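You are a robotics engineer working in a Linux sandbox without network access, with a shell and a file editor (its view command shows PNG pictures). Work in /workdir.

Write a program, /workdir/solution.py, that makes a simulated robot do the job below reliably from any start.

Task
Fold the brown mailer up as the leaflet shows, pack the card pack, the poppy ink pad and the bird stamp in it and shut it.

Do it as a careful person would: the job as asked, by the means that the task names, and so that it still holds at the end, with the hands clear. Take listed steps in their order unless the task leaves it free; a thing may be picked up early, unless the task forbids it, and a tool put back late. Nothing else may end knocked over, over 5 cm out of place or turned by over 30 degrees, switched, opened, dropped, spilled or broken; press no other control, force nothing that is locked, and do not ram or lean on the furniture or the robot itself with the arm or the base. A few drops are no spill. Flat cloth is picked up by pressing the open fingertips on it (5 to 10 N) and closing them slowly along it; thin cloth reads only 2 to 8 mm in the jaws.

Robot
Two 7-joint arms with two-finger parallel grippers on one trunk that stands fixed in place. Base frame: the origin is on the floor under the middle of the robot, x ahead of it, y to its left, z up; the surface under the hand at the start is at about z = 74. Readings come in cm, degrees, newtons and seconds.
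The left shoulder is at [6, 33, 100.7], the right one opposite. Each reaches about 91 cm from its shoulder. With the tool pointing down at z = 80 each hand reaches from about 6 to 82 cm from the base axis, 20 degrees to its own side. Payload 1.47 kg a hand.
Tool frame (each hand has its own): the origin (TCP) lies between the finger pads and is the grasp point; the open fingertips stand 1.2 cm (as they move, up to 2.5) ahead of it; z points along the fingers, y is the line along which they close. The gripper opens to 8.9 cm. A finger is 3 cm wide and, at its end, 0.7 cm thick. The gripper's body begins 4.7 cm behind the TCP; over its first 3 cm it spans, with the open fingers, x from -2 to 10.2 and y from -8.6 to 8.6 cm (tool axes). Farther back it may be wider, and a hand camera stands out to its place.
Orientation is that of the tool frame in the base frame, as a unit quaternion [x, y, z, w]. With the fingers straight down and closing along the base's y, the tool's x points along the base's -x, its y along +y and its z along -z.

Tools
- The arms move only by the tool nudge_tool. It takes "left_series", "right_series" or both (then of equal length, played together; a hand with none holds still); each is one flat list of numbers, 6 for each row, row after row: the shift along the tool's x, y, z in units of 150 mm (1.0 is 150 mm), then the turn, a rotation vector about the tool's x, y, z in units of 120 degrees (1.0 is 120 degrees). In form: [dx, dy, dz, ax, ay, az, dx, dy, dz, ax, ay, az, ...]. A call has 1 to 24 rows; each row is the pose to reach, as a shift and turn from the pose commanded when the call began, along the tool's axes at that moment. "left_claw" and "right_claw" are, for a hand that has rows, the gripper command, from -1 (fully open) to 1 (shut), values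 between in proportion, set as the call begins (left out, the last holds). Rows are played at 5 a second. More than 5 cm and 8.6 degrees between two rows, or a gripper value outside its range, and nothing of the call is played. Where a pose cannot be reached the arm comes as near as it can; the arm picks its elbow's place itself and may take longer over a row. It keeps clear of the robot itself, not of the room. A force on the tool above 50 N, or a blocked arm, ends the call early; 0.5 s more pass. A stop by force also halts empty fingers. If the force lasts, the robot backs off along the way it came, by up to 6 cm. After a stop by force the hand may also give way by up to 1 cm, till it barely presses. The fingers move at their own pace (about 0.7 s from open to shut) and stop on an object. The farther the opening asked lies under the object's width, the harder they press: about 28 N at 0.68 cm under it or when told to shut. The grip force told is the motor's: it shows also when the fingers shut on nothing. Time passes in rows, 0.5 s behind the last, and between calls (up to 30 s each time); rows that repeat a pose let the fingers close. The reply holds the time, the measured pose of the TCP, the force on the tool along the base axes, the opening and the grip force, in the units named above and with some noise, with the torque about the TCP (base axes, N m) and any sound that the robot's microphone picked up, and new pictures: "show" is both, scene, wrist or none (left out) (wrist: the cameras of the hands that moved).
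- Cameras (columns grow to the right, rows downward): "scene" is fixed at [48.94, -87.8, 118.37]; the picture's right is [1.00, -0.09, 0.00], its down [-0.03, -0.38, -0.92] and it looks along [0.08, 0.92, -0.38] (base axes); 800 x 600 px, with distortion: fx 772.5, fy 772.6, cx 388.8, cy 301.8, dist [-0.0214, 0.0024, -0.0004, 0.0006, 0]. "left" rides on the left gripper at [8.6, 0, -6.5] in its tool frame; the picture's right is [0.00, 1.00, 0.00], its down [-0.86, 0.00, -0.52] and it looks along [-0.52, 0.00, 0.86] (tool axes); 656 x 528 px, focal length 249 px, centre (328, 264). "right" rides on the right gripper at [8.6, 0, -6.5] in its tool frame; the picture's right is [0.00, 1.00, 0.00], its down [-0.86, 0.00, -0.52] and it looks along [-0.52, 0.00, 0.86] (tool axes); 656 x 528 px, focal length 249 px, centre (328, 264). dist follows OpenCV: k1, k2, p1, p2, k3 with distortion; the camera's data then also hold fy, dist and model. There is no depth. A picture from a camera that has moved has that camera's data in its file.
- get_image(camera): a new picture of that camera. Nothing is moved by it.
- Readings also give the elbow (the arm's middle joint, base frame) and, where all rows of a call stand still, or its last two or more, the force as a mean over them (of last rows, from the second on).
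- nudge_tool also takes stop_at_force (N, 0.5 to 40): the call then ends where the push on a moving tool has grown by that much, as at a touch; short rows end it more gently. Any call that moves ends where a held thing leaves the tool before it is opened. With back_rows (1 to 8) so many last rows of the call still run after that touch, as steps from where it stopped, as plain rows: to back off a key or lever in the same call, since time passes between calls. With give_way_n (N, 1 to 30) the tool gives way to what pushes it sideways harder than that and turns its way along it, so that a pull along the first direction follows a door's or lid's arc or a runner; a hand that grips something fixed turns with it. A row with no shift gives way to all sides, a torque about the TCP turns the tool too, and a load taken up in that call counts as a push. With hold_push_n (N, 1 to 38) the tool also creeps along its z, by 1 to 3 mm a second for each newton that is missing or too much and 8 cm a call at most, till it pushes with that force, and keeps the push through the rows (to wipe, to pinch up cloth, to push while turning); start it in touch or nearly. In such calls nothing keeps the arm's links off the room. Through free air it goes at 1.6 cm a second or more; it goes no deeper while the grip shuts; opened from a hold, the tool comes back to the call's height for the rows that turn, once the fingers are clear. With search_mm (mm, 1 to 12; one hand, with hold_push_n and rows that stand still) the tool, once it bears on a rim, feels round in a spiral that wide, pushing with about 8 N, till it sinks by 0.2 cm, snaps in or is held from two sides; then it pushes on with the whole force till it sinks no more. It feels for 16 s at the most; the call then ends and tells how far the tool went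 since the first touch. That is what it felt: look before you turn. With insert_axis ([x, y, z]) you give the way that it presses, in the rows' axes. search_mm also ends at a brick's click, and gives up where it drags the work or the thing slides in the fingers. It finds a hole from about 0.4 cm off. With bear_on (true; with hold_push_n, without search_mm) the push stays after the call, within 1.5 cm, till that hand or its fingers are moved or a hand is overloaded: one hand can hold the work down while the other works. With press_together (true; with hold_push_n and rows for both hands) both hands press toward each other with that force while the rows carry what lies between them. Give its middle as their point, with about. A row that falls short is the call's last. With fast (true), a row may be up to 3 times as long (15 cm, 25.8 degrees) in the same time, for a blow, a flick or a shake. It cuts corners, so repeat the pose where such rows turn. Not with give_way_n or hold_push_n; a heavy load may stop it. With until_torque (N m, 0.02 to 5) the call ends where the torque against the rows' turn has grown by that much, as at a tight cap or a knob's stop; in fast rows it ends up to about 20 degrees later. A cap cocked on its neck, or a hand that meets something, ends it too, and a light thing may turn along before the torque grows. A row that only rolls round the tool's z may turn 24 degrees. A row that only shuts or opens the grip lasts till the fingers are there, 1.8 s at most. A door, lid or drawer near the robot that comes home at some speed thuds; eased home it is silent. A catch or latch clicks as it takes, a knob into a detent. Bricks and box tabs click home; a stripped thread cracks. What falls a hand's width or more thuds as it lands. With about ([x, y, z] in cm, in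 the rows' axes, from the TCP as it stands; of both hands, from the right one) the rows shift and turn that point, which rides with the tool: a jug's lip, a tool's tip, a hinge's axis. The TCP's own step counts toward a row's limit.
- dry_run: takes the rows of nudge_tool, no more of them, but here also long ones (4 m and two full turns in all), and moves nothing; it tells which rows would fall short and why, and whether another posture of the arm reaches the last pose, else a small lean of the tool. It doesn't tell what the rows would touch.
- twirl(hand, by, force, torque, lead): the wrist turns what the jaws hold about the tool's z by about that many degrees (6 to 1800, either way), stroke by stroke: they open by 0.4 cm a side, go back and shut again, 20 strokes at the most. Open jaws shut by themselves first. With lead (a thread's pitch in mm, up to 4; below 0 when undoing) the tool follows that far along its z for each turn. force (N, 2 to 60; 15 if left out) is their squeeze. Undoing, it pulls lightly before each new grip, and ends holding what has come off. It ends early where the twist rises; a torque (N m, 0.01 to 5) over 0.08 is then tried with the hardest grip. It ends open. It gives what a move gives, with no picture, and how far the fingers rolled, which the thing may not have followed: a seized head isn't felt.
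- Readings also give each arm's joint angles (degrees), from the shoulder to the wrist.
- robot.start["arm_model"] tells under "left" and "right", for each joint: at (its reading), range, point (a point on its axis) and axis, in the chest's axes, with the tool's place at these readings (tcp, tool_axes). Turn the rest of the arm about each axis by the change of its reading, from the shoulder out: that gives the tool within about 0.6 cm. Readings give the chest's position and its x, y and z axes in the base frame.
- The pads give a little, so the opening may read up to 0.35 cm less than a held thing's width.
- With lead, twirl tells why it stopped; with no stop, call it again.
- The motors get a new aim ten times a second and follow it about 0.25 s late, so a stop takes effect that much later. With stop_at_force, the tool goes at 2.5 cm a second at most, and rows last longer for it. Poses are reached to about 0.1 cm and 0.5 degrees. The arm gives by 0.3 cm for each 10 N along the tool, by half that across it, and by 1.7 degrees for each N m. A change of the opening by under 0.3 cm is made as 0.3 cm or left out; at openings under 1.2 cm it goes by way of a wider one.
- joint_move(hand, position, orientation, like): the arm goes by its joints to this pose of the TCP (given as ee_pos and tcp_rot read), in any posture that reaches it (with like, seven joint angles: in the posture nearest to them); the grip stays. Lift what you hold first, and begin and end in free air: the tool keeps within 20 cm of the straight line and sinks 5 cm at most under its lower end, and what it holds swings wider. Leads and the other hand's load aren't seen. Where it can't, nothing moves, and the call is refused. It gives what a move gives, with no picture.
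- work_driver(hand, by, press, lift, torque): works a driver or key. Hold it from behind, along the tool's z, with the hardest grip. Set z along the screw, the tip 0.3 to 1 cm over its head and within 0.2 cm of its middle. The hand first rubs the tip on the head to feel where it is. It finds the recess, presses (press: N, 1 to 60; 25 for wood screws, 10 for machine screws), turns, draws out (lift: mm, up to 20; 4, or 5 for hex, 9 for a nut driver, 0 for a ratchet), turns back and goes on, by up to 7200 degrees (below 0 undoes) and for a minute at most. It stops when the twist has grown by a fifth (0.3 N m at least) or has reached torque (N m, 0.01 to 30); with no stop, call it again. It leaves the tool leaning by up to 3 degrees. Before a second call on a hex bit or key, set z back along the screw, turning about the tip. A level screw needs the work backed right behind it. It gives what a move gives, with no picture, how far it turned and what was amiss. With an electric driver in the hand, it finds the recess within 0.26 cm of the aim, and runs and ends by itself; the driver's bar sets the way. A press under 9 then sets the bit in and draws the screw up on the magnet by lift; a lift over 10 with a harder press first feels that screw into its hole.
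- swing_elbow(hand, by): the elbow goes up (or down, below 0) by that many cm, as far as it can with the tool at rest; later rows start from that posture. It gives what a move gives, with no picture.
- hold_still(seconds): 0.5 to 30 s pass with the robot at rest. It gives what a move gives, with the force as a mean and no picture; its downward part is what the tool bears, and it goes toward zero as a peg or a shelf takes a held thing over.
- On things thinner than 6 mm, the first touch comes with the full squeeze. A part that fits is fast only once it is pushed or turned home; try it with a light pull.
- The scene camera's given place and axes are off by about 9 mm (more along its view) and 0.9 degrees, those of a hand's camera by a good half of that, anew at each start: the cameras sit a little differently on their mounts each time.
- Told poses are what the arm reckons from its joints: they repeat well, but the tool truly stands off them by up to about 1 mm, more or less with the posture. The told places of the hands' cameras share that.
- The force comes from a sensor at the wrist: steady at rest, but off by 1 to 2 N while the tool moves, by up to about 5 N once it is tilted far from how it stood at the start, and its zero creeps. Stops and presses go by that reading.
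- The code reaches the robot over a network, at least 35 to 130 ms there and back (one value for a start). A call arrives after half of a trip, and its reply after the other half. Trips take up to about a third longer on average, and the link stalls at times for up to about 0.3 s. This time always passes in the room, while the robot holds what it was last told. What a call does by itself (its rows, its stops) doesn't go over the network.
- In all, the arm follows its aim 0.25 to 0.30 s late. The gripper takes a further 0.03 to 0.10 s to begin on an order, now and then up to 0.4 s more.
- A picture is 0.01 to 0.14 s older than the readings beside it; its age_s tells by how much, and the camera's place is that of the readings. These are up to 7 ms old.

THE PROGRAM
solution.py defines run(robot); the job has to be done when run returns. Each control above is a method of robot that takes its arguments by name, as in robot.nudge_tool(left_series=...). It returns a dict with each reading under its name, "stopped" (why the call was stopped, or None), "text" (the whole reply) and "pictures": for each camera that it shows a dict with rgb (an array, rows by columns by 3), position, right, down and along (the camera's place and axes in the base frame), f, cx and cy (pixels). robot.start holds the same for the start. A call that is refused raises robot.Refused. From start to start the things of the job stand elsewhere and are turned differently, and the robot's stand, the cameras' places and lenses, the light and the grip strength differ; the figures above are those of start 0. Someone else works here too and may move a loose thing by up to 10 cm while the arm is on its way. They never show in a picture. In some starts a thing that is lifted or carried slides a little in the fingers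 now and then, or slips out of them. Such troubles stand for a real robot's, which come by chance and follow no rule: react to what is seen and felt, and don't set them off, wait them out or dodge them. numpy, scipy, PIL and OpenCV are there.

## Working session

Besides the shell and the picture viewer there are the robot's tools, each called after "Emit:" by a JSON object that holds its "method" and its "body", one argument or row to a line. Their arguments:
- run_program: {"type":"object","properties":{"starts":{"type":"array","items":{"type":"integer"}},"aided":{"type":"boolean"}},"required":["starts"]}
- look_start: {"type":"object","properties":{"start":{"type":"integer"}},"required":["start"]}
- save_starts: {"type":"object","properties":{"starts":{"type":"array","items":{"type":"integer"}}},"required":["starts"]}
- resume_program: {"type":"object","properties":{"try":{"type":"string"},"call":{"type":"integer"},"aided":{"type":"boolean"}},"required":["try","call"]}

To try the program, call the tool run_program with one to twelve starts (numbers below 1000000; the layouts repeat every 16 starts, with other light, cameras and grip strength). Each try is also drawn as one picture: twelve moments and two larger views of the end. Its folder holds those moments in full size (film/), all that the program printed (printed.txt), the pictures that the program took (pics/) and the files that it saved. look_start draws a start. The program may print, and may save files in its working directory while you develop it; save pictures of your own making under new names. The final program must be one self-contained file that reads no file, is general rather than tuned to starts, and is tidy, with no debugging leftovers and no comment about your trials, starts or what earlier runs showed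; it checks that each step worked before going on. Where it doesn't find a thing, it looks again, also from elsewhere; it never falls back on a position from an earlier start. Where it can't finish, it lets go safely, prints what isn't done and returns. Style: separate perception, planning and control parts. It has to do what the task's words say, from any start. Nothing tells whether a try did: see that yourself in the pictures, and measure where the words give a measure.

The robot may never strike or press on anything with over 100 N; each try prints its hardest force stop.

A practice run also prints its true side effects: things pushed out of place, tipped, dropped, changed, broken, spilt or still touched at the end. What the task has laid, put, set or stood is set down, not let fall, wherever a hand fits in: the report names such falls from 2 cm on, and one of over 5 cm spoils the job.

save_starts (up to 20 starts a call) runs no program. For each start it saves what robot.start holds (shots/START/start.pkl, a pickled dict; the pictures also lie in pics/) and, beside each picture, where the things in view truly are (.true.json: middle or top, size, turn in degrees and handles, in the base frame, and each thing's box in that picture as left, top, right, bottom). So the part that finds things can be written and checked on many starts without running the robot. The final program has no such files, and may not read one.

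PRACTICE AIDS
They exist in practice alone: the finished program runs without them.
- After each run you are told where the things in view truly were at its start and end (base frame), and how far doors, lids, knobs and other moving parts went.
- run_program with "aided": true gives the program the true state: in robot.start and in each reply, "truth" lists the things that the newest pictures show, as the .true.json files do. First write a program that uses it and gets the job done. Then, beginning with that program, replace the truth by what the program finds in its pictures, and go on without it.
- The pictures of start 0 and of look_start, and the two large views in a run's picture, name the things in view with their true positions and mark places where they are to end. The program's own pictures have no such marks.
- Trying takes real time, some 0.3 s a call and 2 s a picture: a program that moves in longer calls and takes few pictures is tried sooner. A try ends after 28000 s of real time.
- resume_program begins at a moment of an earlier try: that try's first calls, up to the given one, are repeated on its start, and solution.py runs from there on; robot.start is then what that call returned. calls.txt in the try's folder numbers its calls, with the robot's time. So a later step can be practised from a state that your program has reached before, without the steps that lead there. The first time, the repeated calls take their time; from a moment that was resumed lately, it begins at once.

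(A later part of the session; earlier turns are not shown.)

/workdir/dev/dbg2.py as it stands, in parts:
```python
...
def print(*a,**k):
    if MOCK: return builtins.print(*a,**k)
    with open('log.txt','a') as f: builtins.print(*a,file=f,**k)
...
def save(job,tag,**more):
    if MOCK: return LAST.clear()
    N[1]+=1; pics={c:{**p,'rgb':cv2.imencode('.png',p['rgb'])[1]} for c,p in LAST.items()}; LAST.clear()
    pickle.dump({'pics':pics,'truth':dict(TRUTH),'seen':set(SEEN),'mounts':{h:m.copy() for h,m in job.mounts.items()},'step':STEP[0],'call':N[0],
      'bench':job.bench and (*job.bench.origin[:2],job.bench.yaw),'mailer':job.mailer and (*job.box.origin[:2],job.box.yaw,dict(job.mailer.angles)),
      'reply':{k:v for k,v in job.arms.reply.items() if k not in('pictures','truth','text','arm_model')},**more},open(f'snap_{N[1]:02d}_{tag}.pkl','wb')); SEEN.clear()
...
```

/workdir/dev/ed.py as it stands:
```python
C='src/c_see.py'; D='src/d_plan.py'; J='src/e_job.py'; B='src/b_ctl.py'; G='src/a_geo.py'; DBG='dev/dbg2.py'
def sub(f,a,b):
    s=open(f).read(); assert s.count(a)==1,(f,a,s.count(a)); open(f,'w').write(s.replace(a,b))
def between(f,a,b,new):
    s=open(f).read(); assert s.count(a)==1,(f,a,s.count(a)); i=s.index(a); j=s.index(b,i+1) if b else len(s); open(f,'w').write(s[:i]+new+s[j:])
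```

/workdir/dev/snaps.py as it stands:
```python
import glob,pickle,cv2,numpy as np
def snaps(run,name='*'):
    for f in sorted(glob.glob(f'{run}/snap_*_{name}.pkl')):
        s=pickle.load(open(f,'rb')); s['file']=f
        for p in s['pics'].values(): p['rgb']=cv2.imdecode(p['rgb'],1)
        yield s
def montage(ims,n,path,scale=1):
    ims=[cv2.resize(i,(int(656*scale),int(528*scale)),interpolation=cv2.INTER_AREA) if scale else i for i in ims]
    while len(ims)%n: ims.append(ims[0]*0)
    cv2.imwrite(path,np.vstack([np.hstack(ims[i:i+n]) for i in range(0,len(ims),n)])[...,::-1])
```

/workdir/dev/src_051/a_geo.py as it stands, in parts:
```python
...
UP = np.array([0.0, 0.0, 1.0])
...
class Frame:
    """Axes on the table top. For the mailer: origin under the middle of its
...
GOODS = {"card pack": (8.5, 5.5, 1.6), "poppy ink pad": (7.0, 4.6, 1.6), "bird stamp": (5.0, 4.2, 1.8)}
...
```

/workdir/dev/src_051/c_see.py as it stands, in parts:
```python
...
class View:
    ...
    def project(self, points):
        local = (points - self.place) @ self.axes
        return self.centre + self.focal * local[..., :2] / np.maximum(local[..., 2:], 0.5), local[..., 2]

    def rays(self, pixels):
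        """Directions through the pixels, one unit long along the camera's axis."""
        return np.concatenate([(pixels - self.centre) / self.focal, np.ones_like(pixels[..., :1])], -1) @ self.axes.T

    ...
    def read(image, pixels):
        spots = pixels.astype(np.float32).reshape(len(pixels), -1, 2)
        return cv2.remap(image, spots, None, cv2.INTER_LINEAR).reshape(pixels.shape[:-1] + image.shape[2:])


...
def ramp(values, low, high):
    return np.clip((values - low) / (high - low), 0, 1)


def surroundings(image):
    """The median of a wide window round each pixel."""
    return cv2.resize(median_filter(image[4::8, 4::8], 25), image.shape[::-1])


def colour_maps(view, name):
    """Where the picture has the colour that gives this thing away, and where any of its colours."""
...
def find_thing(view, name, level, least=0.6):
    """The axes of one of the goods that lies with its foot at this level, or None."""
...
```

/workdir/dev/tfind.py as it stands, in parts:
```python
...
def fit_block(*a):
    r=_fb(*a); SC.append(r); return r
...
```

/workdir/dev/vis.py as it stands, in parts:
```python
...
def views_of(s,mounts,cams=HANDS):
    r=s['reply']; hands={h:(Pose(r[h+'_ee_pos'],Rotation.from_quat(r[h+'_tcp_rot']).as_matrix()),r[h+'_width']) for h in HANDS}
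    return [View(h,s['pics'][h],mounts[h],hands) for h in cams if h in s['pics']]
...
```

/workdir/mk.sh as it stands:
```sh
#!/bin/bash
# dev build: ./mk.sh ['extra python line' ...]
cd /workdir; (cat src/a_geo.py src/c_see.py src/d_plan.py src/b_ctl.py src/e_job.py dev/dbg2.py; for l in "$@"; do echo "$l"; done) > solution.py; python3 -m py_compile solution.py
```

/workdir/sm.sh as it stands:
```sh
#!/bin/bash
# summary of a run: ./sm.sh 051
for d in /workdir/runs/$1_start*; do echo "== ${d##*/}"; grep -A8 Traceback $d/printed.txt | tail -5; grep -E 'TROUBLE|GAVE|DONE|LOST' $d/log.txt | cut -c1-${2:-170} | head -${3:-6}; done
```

View /workdir/v/m.png

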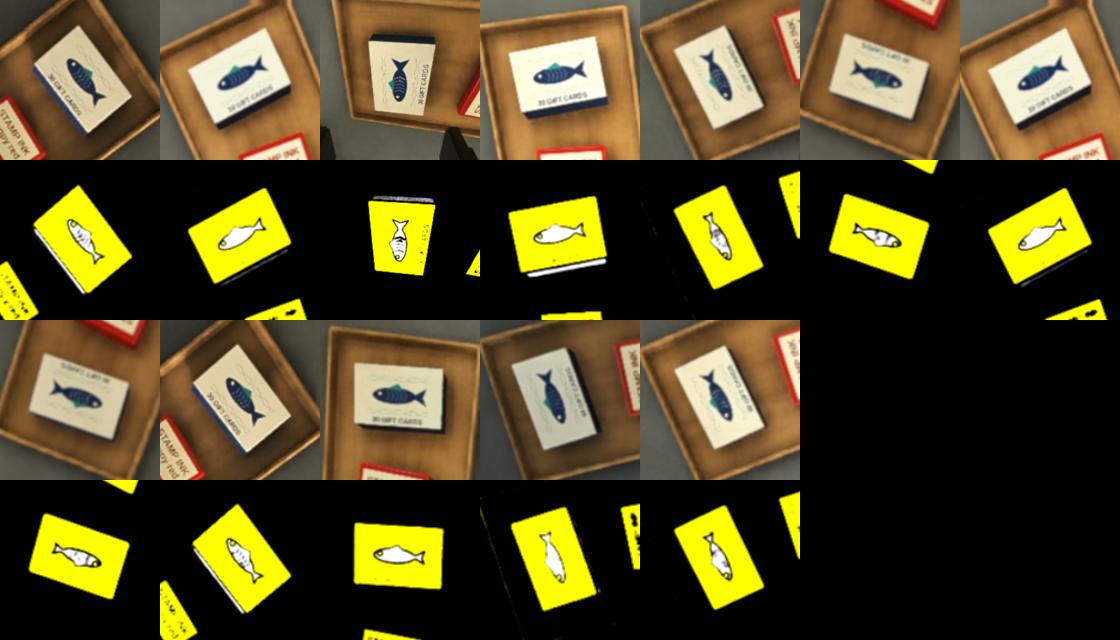

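```bash
cd /workdir && cat > /tmp/e.py <<'EOF'
exec(open('dev/ed.py').read())
between(C,'def colour_maps(','def block_scores','''def colour_maps(view, name):
    """Where the picture has the colour that gives this thing away, where the colour that
    outlines it, and how far down its sides that colour goes."""
    red, green, blue = np.moveaxis(view.colour, -1, 0)
    lit = ramp(view.colour.max(axis=2), 2.7, 3.1)
    if name == "card pack":
        plain = np.maximum(ramp(view.warmth, 0.55, 0.4), ramp(surroundings(view.warmth) - view.warmth, 0.15, 0.3))
        white = plain * ramp(view.light - surroundings(view.light), 0.1, 0.35)
        return ramp(blue - red, 0.2, 0.5) * lit, cv2.morphologyEx(white, cv2.MORPH_CLOSE, np.ones((5, 5), np.uint8)), 0
    if name == "poppy ink pad":
        telling = ramp(red - green, 0.6, 0.9) * lit
    else:
        telling = ramp(green - blue - 2 * (red - green), 0.02, 0.16) * ramp(view.warmth, 0.4, 0.6) * lit
    return telling, telling, GOODS[name][2]


''')
between(C,'def find_thing(',None,'''def find_thing(view, name, level, least=0.6):
    """The axes of one of the goods that lies with its foot at this level, or None."""
    length, width, height = GOODS[name]
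    telling, colours, sides = colour_maps(view, name)
    blobs = cv2.morphologyEx((telling * view.clear > 0.5).astype(np.uint8), cv2.MORPH_CLOSE, np.ones((7, 7), np.uint8))
    _, _, stats, middles = cv2.connectedComponentsWithStats(blobs)
    fits = [(least, None)]
    for area, ray in zip(stats[1:, cv2.CC_STAT_AREA], view.rays(middles[1:])):
        depth = (level + height - view.place[2]) / min(ray[2], -1e-6)
        if depth < 70 and 1 < area * (depth / view.focal) ** 2 < 150:
            score, block = fit_block(view, colours, (length, width, sides), view.place + depth * ray - sides * UP)
            fits.append((score, Frame(*block.origin[:2], block.yaw, level)))
    return max(fits, key=lambda fit: fit[0])[1]
''')
EOF
python3 /tmp/e.py; python3 dev/tfind.py 'runs/0[45][128]_start*' 2>&1 | head -4 | cut -c1-260
```

```text
card pack tray 26 good [0.   0.79 0.81 0.99 1.   1.   1.   1.  ] err [0.27 0.27 0.3 ] yaw [1. 1. 1.]
card pack box 10 good [0.   0.68 0.99 1.   1.   1.   1.   1.  ] err [0.23 0.26 0.27] yaw [1. 1. 1.]
   worst false [(np.float32(0.45), '051_start13/snap_48_find.'), (np.float32(0.45), '051_start13/snap_28_find.'), (np.float32(0.45), '051_start13/snap_38_find.'), (np.float32(0.35), '042_start1/snap_31_find.p')]
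   worst true [(0, '042_start0/snap_26_find.p'), (0, '042_start7/snap_29_find.p'), (np.float32(0.68), '042_start13/snap_25_find.'), (np.float32(0.79), '042_start1/snap_25_find.p')]
```

```bash
cd /workdir && ./mk.sh 'USE_TRUTH=False'
```

```text
(no output)
```

Emit:
{"method": "run_program", "body": {
  "starts": [0,3,10,13,2,4,11,12],
  "aided": true
}}

```text
start 0: the program ran to its end; ended at 610 s after 336 calls; force stops 0; side effects: none; picture: runs/052_start0/film.png
truly, at the start (base frame, cm): brown mailer middle [54.5, 7.8, 74.1], turned -60.0 degrees; card pack middle [64.2, -32.7, 75.2], turned -140.0 degrees; brown mailer inside top [54.9, 8.0, 74.3], turned -60.0 degrees; poppy ink pad middle [58.8, -25.5, 75.2], turned -147.0 degrees; bird stamp middle [53.8, -18.6, 75.3], turned -137.0 degrees; brown mailer front wall middle [46.1, 2.9, 74.1], turned to 0.0 degrees (shut 90.0, open 0.0); brown mailer left front ear middle [40.0, 13.5, 74.1], turned to -0.0 degrees (shut 90.0, open 0.0); brown mailer left outer wall middle [47.7, 19.4, 74.1], turned to 0.0 degrees (shut 90.0, open 0.0); brown mailer left wall top middle [45.6, 22.9, 74.1], turned to 0.0 degrees (shut 90.0, open 0.0); brown mailer right front ear middle [52.4, -7.7, 74.1], turned to -0.0 degrees (shut 90.0, open 0.0); brown mailer back wall middle [63.0, 12.8, 74.1], turned to -0.0 degrees (shut 90.0, open 0.0); brown mailer left inner wall middle [43.7, 26.3, 74.1], turned to 0.0 degrees (shut 90.0, open 0.0); brown mailer left back ear middle [56.6, 23.3, 74.1], turned to 0.0 degrees (shut 90.0, open 0.0); brown mailer right outer wall middle [61.3, -3.8, 74.1], turned to 0.0 degrees (shut 90.0, open 0.0); brown mailer right wall top middle [63.4, -7.3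, 74.1], turned to 0.0 degrees (shut 90.0, open 0.0); brown mailer right back ear middle [69.1, 2.1, 74.1], turned to 0.0 degrees (shut 90.0, open 0.0)
truly, at the end (base frame, cm): brown mailer left wall top middle [49.2, 24.4, 81.5], turned to 89.9 degrees (shut 90.0, open 0.0); brown mailer right wall top middle [49.7, 5.3, 81.5], turned to 86.9 degrees (shut 90.0, open 0.0); brown mailer left outer wall middle [49.1, 24.7, 77.8], turned to 89.6 degrees (shut 90.0, open 0.0); brown mailer right outer wall middle [49.7, 5.0, 77.8], turned to 89.6 degrees (shut 90.0, open 0.0); brown mailer left inner wall middle [49.2, 24.0, 77.9], turned to 89.5 degrees (shut 90.0, open 0.0); brown mailer right lid wing middle [49.8, 6.1, 78.5], turned to 89.2 degrees (shut 90.0, open 0.0); order tray middle [59.0, -26.0, 74.6], turned -143.0 degrees; brown mailer right inner wall middle [49.7, 5.7, 77.9], turned to 92.5 degrees (shut 90.0, open 0.0); brown mailer left lid wing middle [49.3, 23.2, 78.5], turned to 96.8 degrees (shut 90.0, open 0.0); brown mailer back wall middle [55.5, 15.0, 77.8], turned to 91.0 degrees (shut 90.0, open 0.0); brown mailer lid middle [49.4, 14.8, 81.2], turned to 91.1 degrees (shut 90.0, open 0.0); brown mailer tuck flap middle [43.5, 14.7, 77.7], turned to 88.5 degrees (shut 90.0, open 0.0); brown mailer front wall middle [43.2, 14.7, 77.8], turned to 89.2 degrees (shut 90.0, open 0.0); yellow t-shirt middle [77.9, 71.2, 77.8], its own corners (two of the hem, then the upper outer ends) [[72.2, 71.6, 74.5], [76.0, 71.0, 74.5], [80.4, 61.6, 74.5], [73.2, 79.1, 74.5]], the middle of its top edge [87.4, 70.5, 74.5], 20% lying open; plywood shirt bin middle [78.0, 70.5, 76.5], turned -90.0 degrees
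truly, parts that move: brown mailer front wall turns from 90 (shut) to 0 (open) degrees: 0 at the start, -5.4 to 137.9 on the way, 89.2 at the end; brown mailer left front ear turns from 90 (shut) to 0 (open) degrees: -0 at the start, -4.5 to 144.1 on the way, 89.6 at the end; brown mailer left outer wall turns from 90 (shut) to 0 (open) degrees: 0 at the start, -0.1 to 90.3 on the way, 89.6 at the end; brown mailer left wall top turns from 90 (shut) to 0 (open) degrees: 0 at the start, 0 to 99.2 on the way, 89.9 at the end; brown mailer right front ear turns from 90 (shut) to 0 (open) degrees: -0 at the start, -4.5 to 148.1 on the way, 89.5 at the end; brown mailer back wall turns from 90 (shut) to 0 (open) degrees: -0 at the start, -1.5 to 91.1 on the way, 91 at the end; brown mailer left inner wall turns from 90 (shut) to 0 (open) degrees: 0 at the start, 0 to 108.2 on the way, 89.5 at the end; brown mailer left back ear turns from 90 (shut) to 0 (open) degrees: 0 at the start, -1.8 to 137.4 on the way, 89.6 at the end

start 3: the program ran to its end; ended at 629 s after 366 calls; force stops 0; side effects: none; picture: runs/052_start3/film.png
truly, at the start (base frame, cm): brown mailer middle [54.8, 18.1, 74.1], turned -100.0 degrees; card pack middle [56.7, -18.4, 75.2], turned 86.0 degrees; brown mailer inside top [55.2, 18.1, 74.3], turned -100.0 degrees; poppy ink pad middle [65.6, -19.5, 75.2], turned 79.0 degrees; bird stamp middle [74.1, -20.5, 75.3], turned 89.0 degrees; brown mailer front wall middle [45.1, 19.8, 74.1], turned to 0.0 degrees (shut 90.0, open 0.0); brown mailer right front ear middle [43.2, 7.7, 74.1], turned to -0.0 degrees (shut 90.0, open 0.0); brown mailer right outer wall middle [52.5, 4.8, 74.1], turned to 0.0 degrees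 (shut 90.0, open 0.0); brown mailer right inner wall middle [51.1, -3.0, 74.1], turned to 0.0 degrees (shut 90.0, open 0.0); brown mailer right wall top middle [51.8, 0.9, 74.1], turned to 0.0 degrees (shut 90.0, open 0.0); brown mailer left front ear middle [47.3, 31.9, 74.1], turned to -0.0 degrees (shut 90.0, open 0.0); brown mailer back wall middle [64.4, 16.5, 74.1], turned to -0.0 degrees (shut 90.0, open 0.0); brown mailer left outer wall middle [57.1, 31.4, 74.1], turned to 0.0 degrees (shut 90.0, open 0.0); brown mailer right back ear middle [62.2, 4.4, 74.1], turned to 0.0 degrees (shut 90.0, open 0.0); order tray middle [65.1, -19.5, 74.6], turned 83.0 degrees; brown mailer left wall top middle [57.7, 35.4, 74.1], turned to 0.0 degrees (shut 90.0, open 0.0)
truly, at the end (base frame, cm): order tray middle [65.1, -19.5, 74.6], turned 83.0 degrees; brown mailer right wall top middle [49.8, 5.5, 81.5], turned to 87.7 degrees (shut 90.0, open 0.0); brown mailer left wall top middle [49.5, 24.5, 81.5], turned to 90.3 degrees (shut 90.0, open 0.0); brown mailer right outer wall middle [49.8, 5.2, 77.8], turned to 89.6 degrees (shut 90.0, open 0.0); brown mailer left outer wall middle [49.5, 24.9, 77.8], turned to 89.6 degrees (shut 90.0, open 0.0); brown mailer right lid wing middle [49.9, 6.4, 78.5], turned to 90.8 degrees (shut 90.0, open 0.0); brown mailer right inner wall middle [49.8, 5.9, 77.9], turned to 91.7 degrees (shut 90.0, open 0.0); brown mailer left inner wall middle [49.5, 24.1, 77.8], turned to 89.1 degrees (shut 90.0, open 0.0); brown mailer left lid wing middle [49.7, 23.4, 78.5], turned to 96.5 degrees (shut 90.0, open 0.0); brown mailer back wall middle [55.7, 15.1, 77.8], turned to 91.0 degrees (shut 90.0, open 0.0); brown mailer lid middle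 [49.7, 15.0, 81.2], turned to 91.1 degrees (shut 90.0, open 0.0); brown mailer tuck flap middle [43.8, 14.9, 77.7], turned to 88.5 degrees (shut 90.0, open 0.0); brown mailer front wall middle [43.5, 14.9, 77.8], turned to 89.2 degrees (shut 90.0, open 0.0); yellow t-shirt middle [77.9, 71.2, 77.8], its own corners (two of the hem, then the upper outer ends) [[72.2, 71.6, 74.5], [76.0, 71.0, 74.5], [80.4, 61.6, 74.5], [73.2, 79.1, 74.5]], the middle of its top edge [87.4, 70.5, 74.5], 20% lying open; plywood shirt bin middle [78.0, 70.5, 76.5], turned -90.0 degrees
truly, parts that move: brown mailer front wall turns from 90 (shut) to 0 (open) degrees: 0 at the start, -4.6 to 138 on the way, 89.2 at the end; brown mailer right front ear turns from 90 (shut) to 0 (open) degrees: -0 at the start, -4.6 to 147.6 on the way, 89.5 at the end; brown mailer right outer wall turns from 90 (shut) to 0 (open) degrees: 0 at the start, 0 to 90.3 on the way, 89.6 at the end; brown mailer right inner wall turns from 90 (shut) to 0 (open) degrees: 0 at the start, 0 to 105.3 on the way, 91.7 at the end; brown mailer right wall top turns from 90 (shut) to 0 (open) degrees: 0 at the start, 0 to 99.7 on the way, 87.7 at the end; brown mailer left front ear turns from 90 (shut) to 0 (open) degrees: -0 at the start, -4.6 to 145.5 on the way, 89.5 at the end; brown mailer back wall turns from 90 (shut) to 0 (open) degrees: -0 at the start, -1 to 91.1 on the way, 91 at the end; brown mailer left outer wall turns from 90 (shut) to 0 (open) degrees: 0 at the start, -0.1 to 90.3 on the way, 89.6 at the end

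start 10: the program ran to its end; ended at 459 s after 327 calls; force stops 0; side effects: none; picture: runs/052_start10/film.png
truly, at the start (base frame, cm): brown mailer middle [52.3, 16.2, 74.1], turned -114.0 degrees; card pack middle [60.0, -41.3, 75.2], turned -165.0 degrees; brown mailer inside top [52.7, 16.0, 74.3], turned -114.0 degrees; poppy ink pad middle [58.1, -32.5, 75.2], turned -172.0 degrees; bird stamp middle [56.3, -24.2, 75.3], turned -162.0 degrees; brown mailer right outer wall middle [46.7, 3.9, 74.1], turned to 0.0 degrees (shut 90.0, open 0.0); brown mailer front wall middle [43.4, 20.2, 74.1], turned to 0.0 degrees (shut 90.0, open 0.0); brown mailer right front ear middle [38.4, 9.0, 74.1], turned to -0.0 degrees (shut 90.0, open 0.0); brown mailer right wall top middle [45.1, 0.3, 74.1], turned to 0.0 degrees (shut 90.0, open 0.0); brown mailer back wall middle [61.2, 12.2, 74.1], turned to -0.0 degrees (shut 90.0, open 0.0); brown mailer right back ear middle [56.1, 1.1, 74.1], turned to 0.0 degrees (shut 90.0, open 0.0); brown mailer right inner wall middle [43.5, -3.3, 74.1], turned to 0.0 degrees (shut 90.0, open 0.0); brown mailer left outer wall middle [57.9, 28.5, 74.1], turned to 0.0 degrees (shut 90.0, open 0.0); brown mailer left front ear middle [48.5, 31.4, 74.1], turned to -0.0 degrees (shut 90.0, open 0.0); brown mailer left back ear middle [66.2, 23.4, 74.1], turned to 0.0 degrees (shut 90.0, open 0.0); brown mailer lid middle [70.0, 8.2, 74.1], turned to -0.0 degrees (shut 90.0, open 0.0)
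truly, at the end (base frame, cm): brown mailer middle [49.6, 15.1, 74.1], turned -90.0 degrees; card pack middle [49.9, 14.9, 75.1], turned 0.0 degrees; brown mailer inside top [50.0, 15.1, 74.3], turned -90.0 degrees; poppy ink pad middle [50.1, 15.0, 76.7], turned 0.0 degrees; bird stamp middle [56.3, -24.2, 75.3], turned -162.0 degrees; brown mailer right lid wing middle [56.1, 3.7, 87.5], turned to 9.1 degrees (shut 90.0, open 0.0); brown mailer left lid wing middle [56.5, 26.5, 87.4], turned to 0.0 degrees (shut 90.0, open 0.0); brown mailer left wall top middle [49.6, 24.6, 81.4], turned to 90.6 degrees (shut 90.0, open 0.0); brown mailer right wall top middle [49.6, 5.6, 81.5], turned to 87.2 degrees (shut 90.0, open 0.0); brown mailer tuck flap middle [57.0, 15.1, 96.7], turned to -0.0 degrees (shut 90.0, open 0.0); brown mailer left outer wall middle [49.6, 24.9, 77.8], turned to 89.6 degrees (shut 90.0, open 0.0); brown mailer right outer wall middle [49.6, 5.2, 77.8], turned to 89.6 degrees (shut 90.0, open 0.0); brown mailer left front ear middle [46.0, 24.6, 77.9], turned to 89.5 degrees (shut 90.0, open 0.0); brown mailer right front ear middle [46.0, 5.6, 77.9], turned to 89.5 degrees (shut 90.0, open 0.0); brown mailer right inner wall middle [49.6, 5.9, 77.9], turned to 92.2 degrees (shut 90.0, open 0.0); brown mailer left inner wall middle [49.6, 24.2, 77.8], turned to 88.8 degrees (shut 90.0, open 0.0)
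truly, parts that move: brown mailer right outer wall turns from 90 (shut) to 0 (open) degrees: 0 at the start, 0 to 90.3 on the way, 89.6 at the end; brown mailer front wall turns from 90 (shut) to 0 (open) degrees: 0 at the start, -4.9 to 137.8 on the way, 86 at the end; brown mailer right front ear turns from 90 (shut) to 0 (open) degrees: -0 at the start, -4.4 to 148.5 on the way, 89.5 at the end; brown mailer right wall top turns from 90 (shut) to 0 (open) degrees: 0 at the start, 0 to 99 on the way, 87.2 at the end; brown mailer back wall turns from 90 (shut) to 0 (open) degrees: -0 at the start, -1.3 to 86.9 on the way, 86.5 at the end; brown mailer right back ear turns from 90 (shut) to 0 (open) degrees: 0 at the start, -2.2 to 137.3 on the way, 89.5 at the end; brown mailer right inner wall turns from 90 (shut) to 0 (open) degrees: 0 at the start, 0 to 104.8 on the way, 92.2 at the end; brown mailer left outer wall turns from 90 (shut) to 0 (open) degrees: 0 at the start, -0.1 to 90.3 on the way, 89.6 at the end

start 13: the program ran to its end; ended at 668 s after 396 calls; force stops 0; side effects: none; picture: runs/052_start13/film.png
truly, at the start (base frame, cm): brown mailer middle [56.3, 26.2, 74.1], turned -107.0 degrees; card pack middle [78.4, -11.2, 75.2], turned -94.0 degrees; brown mailer inside top [56.7, 26.1, 74.3], turned -107.0 degrees; poppy ink pad middle [69.5, -10.1, 75.2], turned -101.0 degrees; bird stamp middle [61.0, -9.1, 75.3], turned -91.0 degrees; brown mailer left outer wall middle [60.3, 39.2, 74.1], turned to 0.0 degrees (shut 90.0, open 0.0); brown mailer back wall middle [65.7, 23.4, 74.1], turned to -0.0 degrees (shut 90.0, open 0.0); brown mailer left back ear middle [69.2, 35.2, 74.1], turned to 0.0 degrees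 (shut 90.0, open 0.0); brown mailer front wall middle [47.0, 29.1, 74.1], turned to 0.0 degrees (shut 90.0, open 0.0); brown mailer left wall top middle [61.4, 43.0, 74.1], turned to 0.0 degrees (shut 90.0, open 0.0); brown mailer left front ear middle [50.7, 40.8, 74.1], turned to -0.0 degrees (shut 90.0, open 0.0); brown mailer left inner wall middle [62.6, 46.7, 74.1], turned to 0.0 degrees (shut 90.0, open 0.0); brown mailer right outer wall middle [52.4, 13.3, 74.1], turned to 0.0 degrees (shut 90.0, open 0.0); brown mailer right back ear middle [62.0, 11.7, 74.1], turned to 0.0 degrees (shut 90.0, open 0.0); brown mailer lid middle [74.9, 20.6, 74.1], turned to -0.0 degrees (shut 90.0, open 0.0); brown mailer left lid wing middle [78.3, 31.5, 74.1], turned to 0.0 degrees (shut 90.0, open 0.0)
truly, at the end (base frame, cm): order tray middle [69.9, -10.2, 74.6], turned -97.0 degrees; brown mailer left wall top middle [49.2, 24.5, 81.4], turned to 90.7 degrees (shut 90.0, open 0.0); brown mailer right wall top middle [50.1, 5.4, 81.5], turned to 87.5 degrees (shut 90.0, open 0.0); brown mailer left outer wall middle [49.2, 24.8, 77.8], turned to 89.6 degrees (shut 90.0, open 0.0); brown mailer right outer wall middle [50.2, 5.1, 77.8], turned to 89.6 degrees (shut 90.0, open 0.0); brown mailer left inner wall middle [49.2, 24.1, 77.8], turned to 88.7 degrees (shut 90.0, open 0.0); brown mailer right inner wall middle [50.1, 5.8, 77.9], turned to 92.0 degrees (shut 90.0, open 0.0); brown mailer left lid wing middle [49.4, 23.5, 78.5], turned to 93.0 degrees (shut 90.0, open 0.0); brown mailer right lid wing middle [50.2, 6.4, 78.5], turned to 92.4 degrees (shut 90.0, open 0.0); brown mailer back wall middle [55.8, 15.2, 77.8], turned to 91.0 degrees (shut 90.0,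 open 0.0); brown mailer lid middle [49.7, 14.9, 81.2], turned to 91.1 degrees (shut 90.0, open 0.0); brown mailer tuck flap middle [43.8, 14.7, 77.7], turned to 88.5 degrees (shut 90.0, open 0.0); brown mailer front wall middle [43.5, 14.6, 77.8], turned to 89.3 degrees (shut 90.0, open 0.0)
truly, parts that move: brown mailer left outer wall turns from 90 (shut) to 0 (open) degrees: 0 at the start, -0.1 to 90.3 on the way, 89.6 at the end; brown mailer back wall turns from 90 (shut) to 0 (open) degrees: -0 at the start, -1.1 to 91.1 on the way, 91 at the end; brown mailer left back ear turns from 90 (shut) to 0 (open) degrees: 0 at the start, -1.6 to 136.1 on the way, 89.6 at the end; brown mailer front wall turns from 90 (shut) to 0 (open) degrees: 0 at the start, -4.7 to 138.7 on the way, 89.3 at the end; brown mailer left wall top turns from 90 (shut) to 0 (open) degrees: 0 at the start, 0 to 99.2 on the way, 90.7 at the end; brown mailer left front ear turns from 90 (shut) to 0 (open) degrees: -0 at the start, -5.8 to 145 on the way, 89.5 at the end; brown mailer left inner wall turns from 90 (shut) to 0 (open) degrees: 0 at the start, 0 to 107.5 on the way, 88.7 at the end; brown mailer right outer wall turns from 90 (shut) to 0 (open) degrees: 0 at the start, 0 to 90.3 on the way, 89.6 at the end

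start 2: the program ran to its end; ended at 595 s after 351 calls; force stops 0; side effects: none; picture: runs/052_start2/film.png
truly, at the start (base frame, cm): brown mailer middle [53.1, 26.3, 74.1], turned -106.0 degrees; card pack middle [68.7, -25.2, 75.2], turned 164.0 degrees; brown mailer inside top [53.4, 26.2, 74.3], turned -106.0 degrees; poppy ink pad middle [71.7, -16.7, 75.2], turned 157.0 degrees; bird stamp middle [74.4, -8.6, 75.3], turned 167.0 degrees; brown mailer front wall middle [43.7, 28.9, 74.1], turned to 0.0 degrees (shut 90.0, open 0.0); brown mailer right front ear middle [40.5, 17.1, 74.1], turned to -0.0 degrees (shut 90.0, open 0.0); brown mailer right outer wall middle [49.4, 13.3, 74.1], turned to 0.0 degrees (shut 90.0, open 0.0); brown mailer right wall top middle [48.4, 9.4, 74.1], turned to 0.0 degrees (shut 90.0, open 0.0); brown mailer back wall middle [62.5, 23.6, 74.1], turned to -0.0 degrees (shut 90.0, open 0.0); brown mailer left front ear middle [47.1, 40.7, 74.1], turned to -0.0 degrees (shut 90.0, open 0.0); brown mailer right back ear middle [59.1, 11.9, 74.1], turned to 0.0 degrees (shut 90.0, open 0.0); brown mailer left outer wall middle [56.7, 39.3, 74.1], turned to 0.0 degrees (shut 90.0, open 0.0); brown mailer right inner wall middle [47.3, 5.7, 74.1], turned to 0.0 degrees (shut 90.0, open 0.0); brown mailer left wall top middle [57.8, 43.1, 74.1], turned to 0.0 degrees (shut 90.0, open 0.0); brown mailer left back ear middle [65.7, 35.5, 74.1], turned to 0.0 degrees (shut 90.0, open 0.0)
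truly, at the end (base frame, cm): brown mailer right wall top middle [49.9, 5.5, 81.5], turned to 86.1 degrees (shut 90.0, open 0.0); brown mailer left wall top middle [49.5, 24.6, 81.4], turned to 90.8 degrees (shut 90.0, open 0.0); order tray middle [71.5, -17.1, 74.6], turned 161.0 degrees; brown mailer right outer wall middle [49.9, 5.2, 77.8], turned to 89.6 degrees (shut 90.0, open 0.0); brown mailer left outer wall middle [49.5, 24.9, 77.8], turned to 89.6 degrees (shut 90.0, open 0.0); brown mailer right lid wing middle [50.0, 6.4, 78.5], turned to 89.8 degrees (shut 90.0, open 0.0); brown mailer right inner wall middle [49.9, 5.9, 77.9], turned to 93.4 degrees (shut 90.0, open 0.0); brown mailer left inner wall middle [49.5, 24.2, 77.8], turned to 88.6 degrees (shut 90.0, open 0.0); brown mailer left lid wing middle [49.7, 23.5, 78.5], turned to 95.1 degrees (shut 90.0, open 0.0); brown mailer back wall middle [55.8, 15.2, 77.8], turned to 91.0 degrees (shut 90.0, open 0.0); brown mailer lid middle [49.7, 15.1, 81.2], turned to 91.1 degrees (shut 90.0, open 0.0); brown mailer tuck flap middle [43.8, 14.9, 77.7], turned to 88.5 degrees (shut 90.0, open 0.0); brown mailer front wall middle [43.5, 14.9, 77.8], turned to 89.2 degrees (shut 90.0, open 0.0)
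truly, parts that move: brown mailer front wall turns from 90 (shut) to 0 (open) degrees: 0 at the start, -4.6 to 138.3 on the way, 89.2 at the end; brown mailer right front ear turns from 90 (shut) to 0 (open) degrees: -0 at the start, -5.2 to 150.8 on the way, 89.5 at the end; brown mailer right outer wall turns from 90 (shut) to 0 (open) degrees: 0 at the start, 0 to 90.3 on the way, 89.6 at the end; brown mailer right wall top turns from 90 (shut) to 0 (open) degrees: 0 at the start, 0 to 99.6 on the way, 86.1 at the end; brown mailer back wall turns from 90 (shut) to 0 (open) degrees: -0 at the start, -1.1 to 91.1 on the way, 91 at the end; brown mailer left front ear turns from 90 (shut) to 0 (open) degrees: -0 at the start, -5.2 to 146.6 on the way, 89.6 at the end; brown mailer right back ear turns from 90 (shut) to 0 (open) degrees: 0 at the start, -2 to 135.8 on the way, 89.6 at the end; brown mailer left outer wall turns from 90 (shut) to 0 (open) degrees: 0 at the start, -0.1 to 90.3 on the way, 89.6 at the end

start 4: the program ran to its end; ended at 566 s after 341 calls; force stops 0; side effects: none; picture: runs/052_start4/film.png
truly, at the start (base frame, cm): brown mailer middle [55.2, 17.9, 74.1], turned -58.0 degrees; card pack middle [48.7, -19.3, 75.2], turned 80.0 degrees; brown mailer inside top [55.5, 18.1, 74.3], turned -58.0 degrees; poppy ink pad middle [57.5, -21.4, 75.2], turned 73.0 degrees; bird stamp middle [65.8, -23.4, 75.3], turned 82.0 degrees; brown mailer front wall middle [46.9, 12.7, 74.1], turned to 0.0 degrees (shut 90.0, open 0.0); brown mailer left front ear middle [40.5, 23.2, 74.1], turned to -0.0 degrees (shut 90.0, open 0.0); brown mailer left outer wall middle [48.1, 29.4, 74.1], turned to 0.0 degrees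 (shut 90.0, open 0.0); brown mailer right front ear middle [53.4, 2.4, 74.1], turned to -0.0 degrees (shut 90.0, open 0.0); brown mailer left wall top middle [46.0, 32.7, 74.1], turned to 0.0 degrees (shut 90.0, open 0.0); brown mailer left inner wall middle [43.9, 36.1, 74.1], turned to 0.0 degrees (shut 90.0, open 0.0); order tray middle [57.0, -21.3, 74.6], turned 76.0 degrees; brown mailer right outer wall middle [62.3, 6.4, 74.1], turned to 0.0 degrees (shut 90.0, open 0.0); brown mailer back wall middle [63.5, 23.0, 74.1], turned to -0.0 degrees (shut 90.0, open 0.0); brown mailer left back ear middle [57.0, 33.4, 74.1], turned to 0.0 degrees (shut 90.0, open 0.0); brown mailer right wall top middle [64.4, 3.0, 74.1], turned to 0.0 degrees (shut 90.0, open 0.0)
truly, at the end (base frame, cm): order tray middle [57.0, -21.3, 74.6], turned 76.0 degrees; brown mailer left wall top middle [49.4, 24.3, 81.4], turned to 90.6 degrees (shut 90.0, open 0.0); brown mailer right wall top middle [49.9, 5.3, 81.5], turned to 85.6 degrees (shut 90.0, open 0.0); brown mailer left outer wall middle [49.4, 24.7, 77.8], turned to 89.6 degrees (shut 90.0, open 0.0); brown mailer right outer wall middle [50.0, 5.0, 77.8], turned to 89.6 degrees (shut 90.0, open 0.0); brown mailer left lid wing middle [49.6, 23.3, 78.5], turned to 93.9 degrees (shut 90.0, open 0.0); brown mailer right lid wing middle [50.0, 6.1, 78.5], turned to 89.2 degrees (shut 90.0, open 0.0); brown mailer right inner wall middle [49.9, 5.7, 77.9], turned to 93.8 degrees (shut 90.0, open 0.0); brown mailer back wall middle [55.8, 15.0, 77.8], turned to 91.0 degrees (shut 90.0, open 0.0); brown mailer lid middle [49.7, 14.8, 81.2], turned to 91.1 degrees (shut 90.0, open 0.0); brown mailer tuck flap middle [43.8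, 14.6, 77.7], turned to 88.5 degrees (shut 90.0, open 0.0); brown mailer front wall middle [43.5, 14.6, 77.8], turned to 89.2 degrees (shut 90.0, open 0.0); plywood shirt bin middle [78.0, 70.5, 76.5], turned -90.0 degrees
truly, parts that move: brown mailer front wall turns from 90 (shut) to 0 (open) degrees: 0 at the start, -5.2 to 137.9 on the way, 89.2 at the end; brown mailer left front ear turns from 90 (shut) to 0 (open) degrees: -0 at the start, -4.5 to 148.1 on the way, 89.6 at the end; brown mailer left outer wall turns from 90 (shut) to 0 (open) degrees: 0 at the start, -0.1 to 90.3 on the way, 89.6 at the end; brown mailer right front ear turns from 90 (shut) to 0 (open) degrees: -0 at the start, -4.5 to 150.2 on the way, 89.5 at the end; brown mailer left wall top turns from 90 (shut) to 0 (open) degrees: 0 at the start, 0 to 99.4 on the way, 90.6 at the end; brown mailer left inner wall turns from 90 (shut) to 0 (open) degrees: 0 at the start, 0 to 109.7 on the way, 88.8 at the end; brown mailer right outer wall turns from 90 (shut) to 0 (open) degrees: 0 at the start, 0 to 90.3 on the way, 89.6 at the end; brown mailer back wall turns from 90 (shut) to 0 (open) degrees: -0 at the start, -1.3 to 91.1 on the way, 91 at the end

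start 11: the program ran to its end; ended at 581 s after 343 calls; force stops 0; side effects: none; picture: runs/052_start11/film.png
truly, at the start (base frame, cm): brown mailer middle [52.5, 19.5, 74.1], turned -69.0 degrees; card pack middle [64.9, -29.8, 75.2], turned -168.0 degrees; brown mailer inside top [52.8, 19.6, 74.3], turned -69.0 degrees; poppy ink pad middle [63.5, -20.9, 75.2], turned -175.0 degrees; bird stamp middle [62.2, -12.5, 75.3], turned -165.0 degrees; order tray middle [63.6, -21.4, 74.6], turned -171.0 degrees; brown mailer front wall middle [43.4, 15.9, 74.1], turned to 0.0 degrees (shut 90.0, open 0.0); brown mailer left outer wall middle [47.5, 32.1, 74.1], turned to 0.0 degrees (shut 90.0, open 0.0); brown mailer left front ear middle [39.0, 27.4, 74.1], turned to -0.0 degrees (shut 90.0, open 0.0); brown mailer back wall middle [61.6, 23.1, 74.1], turned to -0.0 degrees (shut 90.0, open 0.0); brown mailer left wall top middle [46.1, 35.8, 74.1], turned to 0.0 degrees (shut 90.0, open 0.0); brown mailer left back ear middle [57.0, 34.4, 74.1], turned to 0.0 degrees (shut 90.0, open 0.0); brown mailer right outer wall middle [57.4, 6.9, 74.1], turned to 0.0 degrees (shut 90.0, open 0.0); brown mailer right front ear middle [47.9, 4.5, 74.1], turned to -0.0 degrees (shut 90.0, open 0.0); brown mailer left inner wall middle [44.6, 39.4, 74.1], turned to 0.0 degrees (shut 90.0, open 0.0); brown mailer right back ear middle [65.9, 11.6, 74.1], turned to 0.0 degrees (shut 90.0, open 0.0)
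truly, at the end (base frame, cm): order tray middle [63.6, -21.4, 74.6], turned -171.0 degrees; brown mailer left wall top middle [49.2, 24.5, 81.4], turned to 91.8 degrees (shut 90.0, open 0.0); brown mailer right wall top middle [49.5, 5.5, 81.5], turned to 85.2 degrees (shut 90.0, open 0.0); brown mailer left outer wall middle [49.2, 24.9, 77.8], turned to 89.6 degrees (shut 90.0, open 0.0); brown mailer right outer wall middle [49.5, 5.2, 77.8], turned to 89.6 degrees (shut 90.0, open 0.0); brown mailer left inner wall middle [49.2, 24.1, 77.8], turned to 87.6 degrees (shut 90.0, open 0.0); brown mailer left lid wing middle [49.3, 23.5, 78.5], turned to 95.1 degrees (shut 90.0, open 0.0); brown mailer right lid wing middle [49.6, 6.3, 78.5], turned to 89.3 degrees (shut 90.0, open 0.0); brown mailer right inner wall middle [49.5, 5.9, 77.9], turned to 94.2 degrees (shut 90.0, open 0.0); brown mailer back wall middle [55.4, 15.1, 77.8], turned to 91.0 degrees (shut 90.0, open 0.0); brown mailer lid middle [49.4, 15.0, 81.2], turned to 91.1 degrees (shut 90.0, open 0.0); brown mailer tuck flap middle [43.4, 14.9, 77.7], turned to 88.5 degrees (shut 90.0, open 0.0); brown mailer front wall middle [43.1, 14.9, 77.8], turned to 89.2 degrees (shut 90.0, open 0.0); yellow t-shirt middle [77.9, 76.2, 77.8], its own corners (two of the hem, then the upper outer ends) [[72.2, 76.6, 74.5], [76.0, 76.0, 74.5], [80.4, 66.6, 74.5], [73.2, 84.1, 74.5]], the middle of its top edge [87.4, 75.5, 74.5], 20% lying open; plywood shirt bin middle [78.0, 75.5, 76.5], turned -90.0 degrees; furniture tray middle [74.0, 41.0, 49.1], turned -90.0 degrees
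truly, parts that move: brown mailer front wall turns from 90 (shut) to 0 (open) degrees: 0 at the start, -4.9 to 136.4 on the way, 89.2 at the end; brown mailer left outer wall turns from 90 (shut) to 0 (open) degrees: 0 at the start, -0.1 to 90.3 on the way, 89.6 at the end; brown mailer left front ear turns from 90 (shut) to 0 (open) degrees: -0 at the start, -2.5 to 143.6 on the way, 89.6 at the end; brown mailer back wall turns from 90 (shut) to 0 (open) degrees: -0 at the start, -1.4 to 91.1 on the way, 91 at the end; brown mailer left wall top turns from 90 (shut) to 0 (open) degrees: 0 at the start, 0 to 99.4 on the way, 91.8 at the end; brown mailer left back ear turns from 90 (shut) to 0 (open) degrees: 0 at the start, -1.7 to 137 on the way, 89.6 at the end; brown mailer right outer wall turns from 90 (shut) to 0 (open) degrees: 0 at the start, 0 to 90.3 on the way, 89.6 at the end; brown mailer right front ear turns from 90 (shut) to 0 (open) degrees: -0 at the start, -2.5 to 148.4 on the way, 89.5 at the end

start 12: the program ran to its end; ended at 622 s after 359 calls; force stops 0; side effects: none; picture: runs/052_start12/film.png
truly, at the start (base frame, cm): brown mailer middle [57.7, 14.1, 74.1], turned -37.0 degrees; card pack middle [76.6, -16.1, 75.2], turned -26.0 degrees; brown mailer inside top [57.9, 14.4, 74.3], turned -37.0 degrees; poppy ink pad middle [72.2, -23.9, 75.2], turned -33.0 degrees; bird stamp middle [68.0, -31.3, 75.3], turned -23.0 degrees; brown mailer left front ear middle [42.0, 13.9, 74.1], turned to -0.0 degrees (shut 90.0, open 0.0); brown mailer front wall middle [51.7, 6.3, 74.1], turned to 0.0 degrees (shut 90.0, open 0.0); brown mailer left outer wall middle [46.9, 22.3, 74.1], turned to -0.0 degrees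 (shut 90.0, open 0.0); brown mailer left wall top middle [43.8, 24.7, 74.1], turned to 0.0 degrees (shut 90.0, open 0.0); brown mailer left inner wall middle [40.6, 27.1, 74.1], turned to 0.0 degrees (shut 90.0, open 0.0); brown mailer right front ear middle [61.6, -1.0, 74.1], turned to -0.0 degrees (shut 90.0, open 0.0); brown mailer left back ear middle [53.8, 29.2, 74.1], turned to 0.0 degrees (shut 90.0, open 0.0); brown mailer back wall middle [63.6, 21.9, 74.1], turned to -0.0 degrees (shut 90.0, open 0.0); brown mailer right outer wall middle [68.4, 5.9, 74.1], turned to 0.0 degrees (shut 90.0, open 0.0); order tray middle [72.4, -23.5, 74.6], turned -29.0 degrees; brown mailer right wall top middle [71.6, 3.5, 74.1], turned to 0.0 degrees (shut 90.0, open 0.0)
truly, at the end (base frame, cm): brown mailer left wall top middle [49.5, 24.8, 81.4], turned to 90.6 degrees (shut 90.0, open 0.0); brown mailer right wall top middle [50.0, 5.8, 81.5], turned to 87.0 degrees (shut 90.0, open 0.0); brown mailer left outer wall middle [49.5, 25.1, 77.8], turned to 89.6 degrees (shut 90.0, open 0.0); brown mailer right outer wall middle [50.0, 5.4, 77.8], turned to 89.6 degrees (shut 90.0, open 0.0); brown mailer left inner wall middle [49.5, 24.4, 77.8], turned to 88.9 degrees (shut 90.0, open 0.0); brown mailer left lid wing middle [49.7, 23.7, 78.5], turned to 96.8 degrees (shut 90.0, open 0.0); brown mailer right lid wing middle [50.1, 6.6, 78.5], turned to 91.2 degrees (shut 90.0, open 0.0); brown mailer right inner wall middle [50.0, 6.1, 77.9], turned to 92.4 degrees (shut 90.0, open 0.0); order tray middle [72.4, -23.5, 74.6], turned -29.0 degrees; brown mailer back wall middle [55.9, 15.4, 77.8], turned to 91.0 degrees (shut 90.0, open 0.0); brown mailer lid middle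 [49.8, 15.3, 81.2], turned to 91.1 degrees (shut 90.0, open 0.0); brown mailer tuck flap middle [43.9, 15.1, 77.7], turned to 88.5 degrees (shut 90.0, open 0.0); brown mailer front wall middle [43.6, 15.1, 77.8], turned to 89.2 degrees (shut 90.0, open 0.0); plywood shirt bin middle [78.0, 70.5, 76.5], turned -90.0 degrees
truly, parts that move: brown mailer left front ear turns from 90 (shut) to 0 (open) degrees: -0 at the start, -5 to 146.3 on the way, 89.5 at the end; brown mailer front wall turns from 90 (shut) to 0 (open) degrees: 0 at the start, -4.7 to 138.2 on the way, 89.2 at the end; brown mailer left outer wall turns from 90 (shut) to 0 (open) degrees: -0 at the start, -0.1 to 90.3 on the way, 89.6 at the end; brown mailer left wall top turns from 90 (shut) to 0 (open) degrees: 0 at the start, 0 to 99.2 on the way, 90.6 at the end; brown mailer left inner wall turns from 90 (shut) to 0 (open) degrees: 0 at the start, 0 to 104.3 on the way, 88.9 at the end; brown mailer right front ear turns from 90 (shut) to 0 (open) degrees: -0 at the start, -5 to 149.8 on the way, 89.5 at the end; brown mailer left back ear turns from 90 (shut) to 0 (open) degrees: 0 at the start, -1.7 to 137.1 on the way, 89.6 at the end; brown mailer back wall turns from 90 (shut) to 0 (open) degrees: -0 at the start, -1.2 to 91.1 on the way, 91 at the end
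```

```bash
cd /workdir
./sm.sh 052 200 8; grep -E '^(10|TROUBLE|GAVE)' runs/052_start10/log.txt | cut -c1-220 | head -30
```

```text
== 052_start0
14:DONE #336 t610 | 
== 052_start10
10:find31 LOST #241 t369 | pad=(50.1,15.0,76.7,0,0) <row 7 (right hand): force on tool changed by as much as >
10:find32 LOST #244 t372 |l[-22.9 -0.9 14.0] F[-2 1 -1] w3.04 | 
10:find33 LOST #247 t375 | 
10:find34 LOST #250 t378 | 
TROUBLE the bird stamp was not found [80 -74 -89 119 -31 72 -82] [-14 -29 -1 154 11 31 -23] ['pack', 'search']
10:find41 LOST #275 t404 | 
10:find42 LOST #278 t407 | 
10:find43 LOST #281 t409 | 
== 052_start11
14:DONE #343 t581 | 
== 052_start12
14:DONE #359 t622 |r[23.4 10.0 14.0] F[0 1 -3] w4.99 | 
== 052_start13
TROUBLE the lid is not shut [102 -79 -92 95 -35 76 -80] [-22 28 37 107 39 48 -107] ['shut_lid', 'require']
14:DONE #396 t668 | 
== 052_start2
14:DONE #351 t594 | 
== 052_start3
10:find30 LOST #231 t377 | pad=(50.1,15.2,76.7,180,0) <row 6 (right hand): force on tool changed by as much as >
10:find31 LOST #234 t380 | 
10:find32 LOST #237 t383 | 
10:find33 LOST #240 t387 | 
TROUBLE the bird stamp was not found [80 -75 -89 119 -31 72 -81] [-13 -29 -2 154 11 31 -23] ['pack', 'search']
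14:DONE #366 t628 | 
== 052_start4
14:DONE #341 t566 |l[-23.1 10.3 14.3] F[1 -1 2] w7.0 | 
10:find31 LOST #241 t369 | pad=(50.1,15.0,76.7,0,0) <row 7 (right hand): force on tool changed by as much as >
10:find32 LOST #244 t372 |l[-22.9 -0.9 14.0] F[-2 1 -1] w3.04 | 
10:find33 LOST #247 t375 | 
10:find34 LOST #250 t378 | 
TROUBLE the bird stamp was not found [80 -74 -89 119 -31 72 -82] [-14 -29 -1 154 11 31 -23] ['pack', 'search']
10:ABORT #253 t378 | 
10:free #259 t388 | 
10:look39 e(-0.0,-0.0,0) a0.99  #271 t397 |r[24.3 -1.0 19.1] F[1 2 -1] w5.59 | 
10:look40 e(-0.0,-0.0,0) a0.99  #271 t397 |r[24.3 -1.0 19.1] F[1 2 -1] w5.59 | 
10:find41 LOST #275 t404 | 
10:find42 LOST #278 t407 | 
10:find43 LOST #281 t409 | 
10:find44 LOST #284 t413 | 
TROUBLE the bird stamp was not found [80 -62 -94 121 -19 67 -91] [-14 -29 -1 154 10 31 -22] ['pack', 'search']
10:ABORT #287 t413 | 
10:free #293 t423 | 
10:look49 e(-0.0,-0.0,0) a1.00  #305 t432 | 
10:look50 e(-0.0,-0.0,0) a1.00  #305 t432 | 
10:find51 LOST #309 t439 | 
10:find52 LOST #312 t442 | 
10:find53 LOST #315 t445 | 
10:find54 LOST #318 t448 | 
TROUBLE the bird stamp was not found [80 -62 -93 120 -19 67 -90] [-13 -29 -1 154 11 31 -23] ['pack', 'search']
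10:ABORT #321 t448 | 
10:free #327 t459 | 
GAVE UP the bird stamp was not found
```

```bash
cd /workdir && cat > dev/t8.py <<'EOF'
exec(open('/workdir/dev/vis.py').read())
# python3 dev/t8.py name 'glob' [max per run]: crops of the thing and its masks
name=sys.argv[1]; tiles=[]; per=int(sys.argv[3]) if len(sys.argv)>3 else 1
for run in sorted(glob.glob(sys.argv[2])):
  n=0
  for s in snaps(run,'find'):
    if 'right' not in s['pics'] or s['name']!=name or name not in s['truth']: continue
    t=s['truth'][name]; c=np.array(t['centre'])
    if c[1]>4: continue
    v=views_of(s,s['mounts'],['right'])[0]; px,d=v.project(c)
    if not(20<px[0]<636 and 20<px[1]<508): continue
    n+=1
    if n>per: continue
    tel,col,_=colour_maps(v,name); r=int(v.focal*6/d); x,y=px.astype(int)
    crop=lambda im: cv2.resize(cv2.getRectSubPix(im.astype(np.float32),(2*r,2*r),(int(x),int(y))),(150,150))
    rgb=crop(s['pics']['right']['rgb']); m=crop(np.dstack([col,col,tel])*255)
    tiles.append(np.vstack([rgb,m]).clip(0,255).astype(np.uint8)); print(s['file'][5:-9],end=' ')
W=8; tiles=tiles[:3*W]; tiles+=[np.zeros_like(tiles[0])]*(-len(tiles)%W)
from PIL import Image
Image.fromarray(np.vstack([np.hstack(tiles[k:k+W]) for k in range(0,len(tiles),W)])).save('v/m.png')
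EOF
python3 dev/t8.py 'bird stamp' 'runs/052_start*' 2
```

```text
052_start0/snap_30 052_start0/snap_31 052_start10/snap_31 052_start10/snap_32 052_start11/snap_31 052_start11/snap_32 052_start12/snap_34 052_start12/snap_35 052_start13/snap_31 052_start13/snap_32 052_start2/snap_31 052_start2/snap_32 052_start3/snap_30 052_start3/snap_31 052_start4/snap_31 052_start4/snap_32 
```

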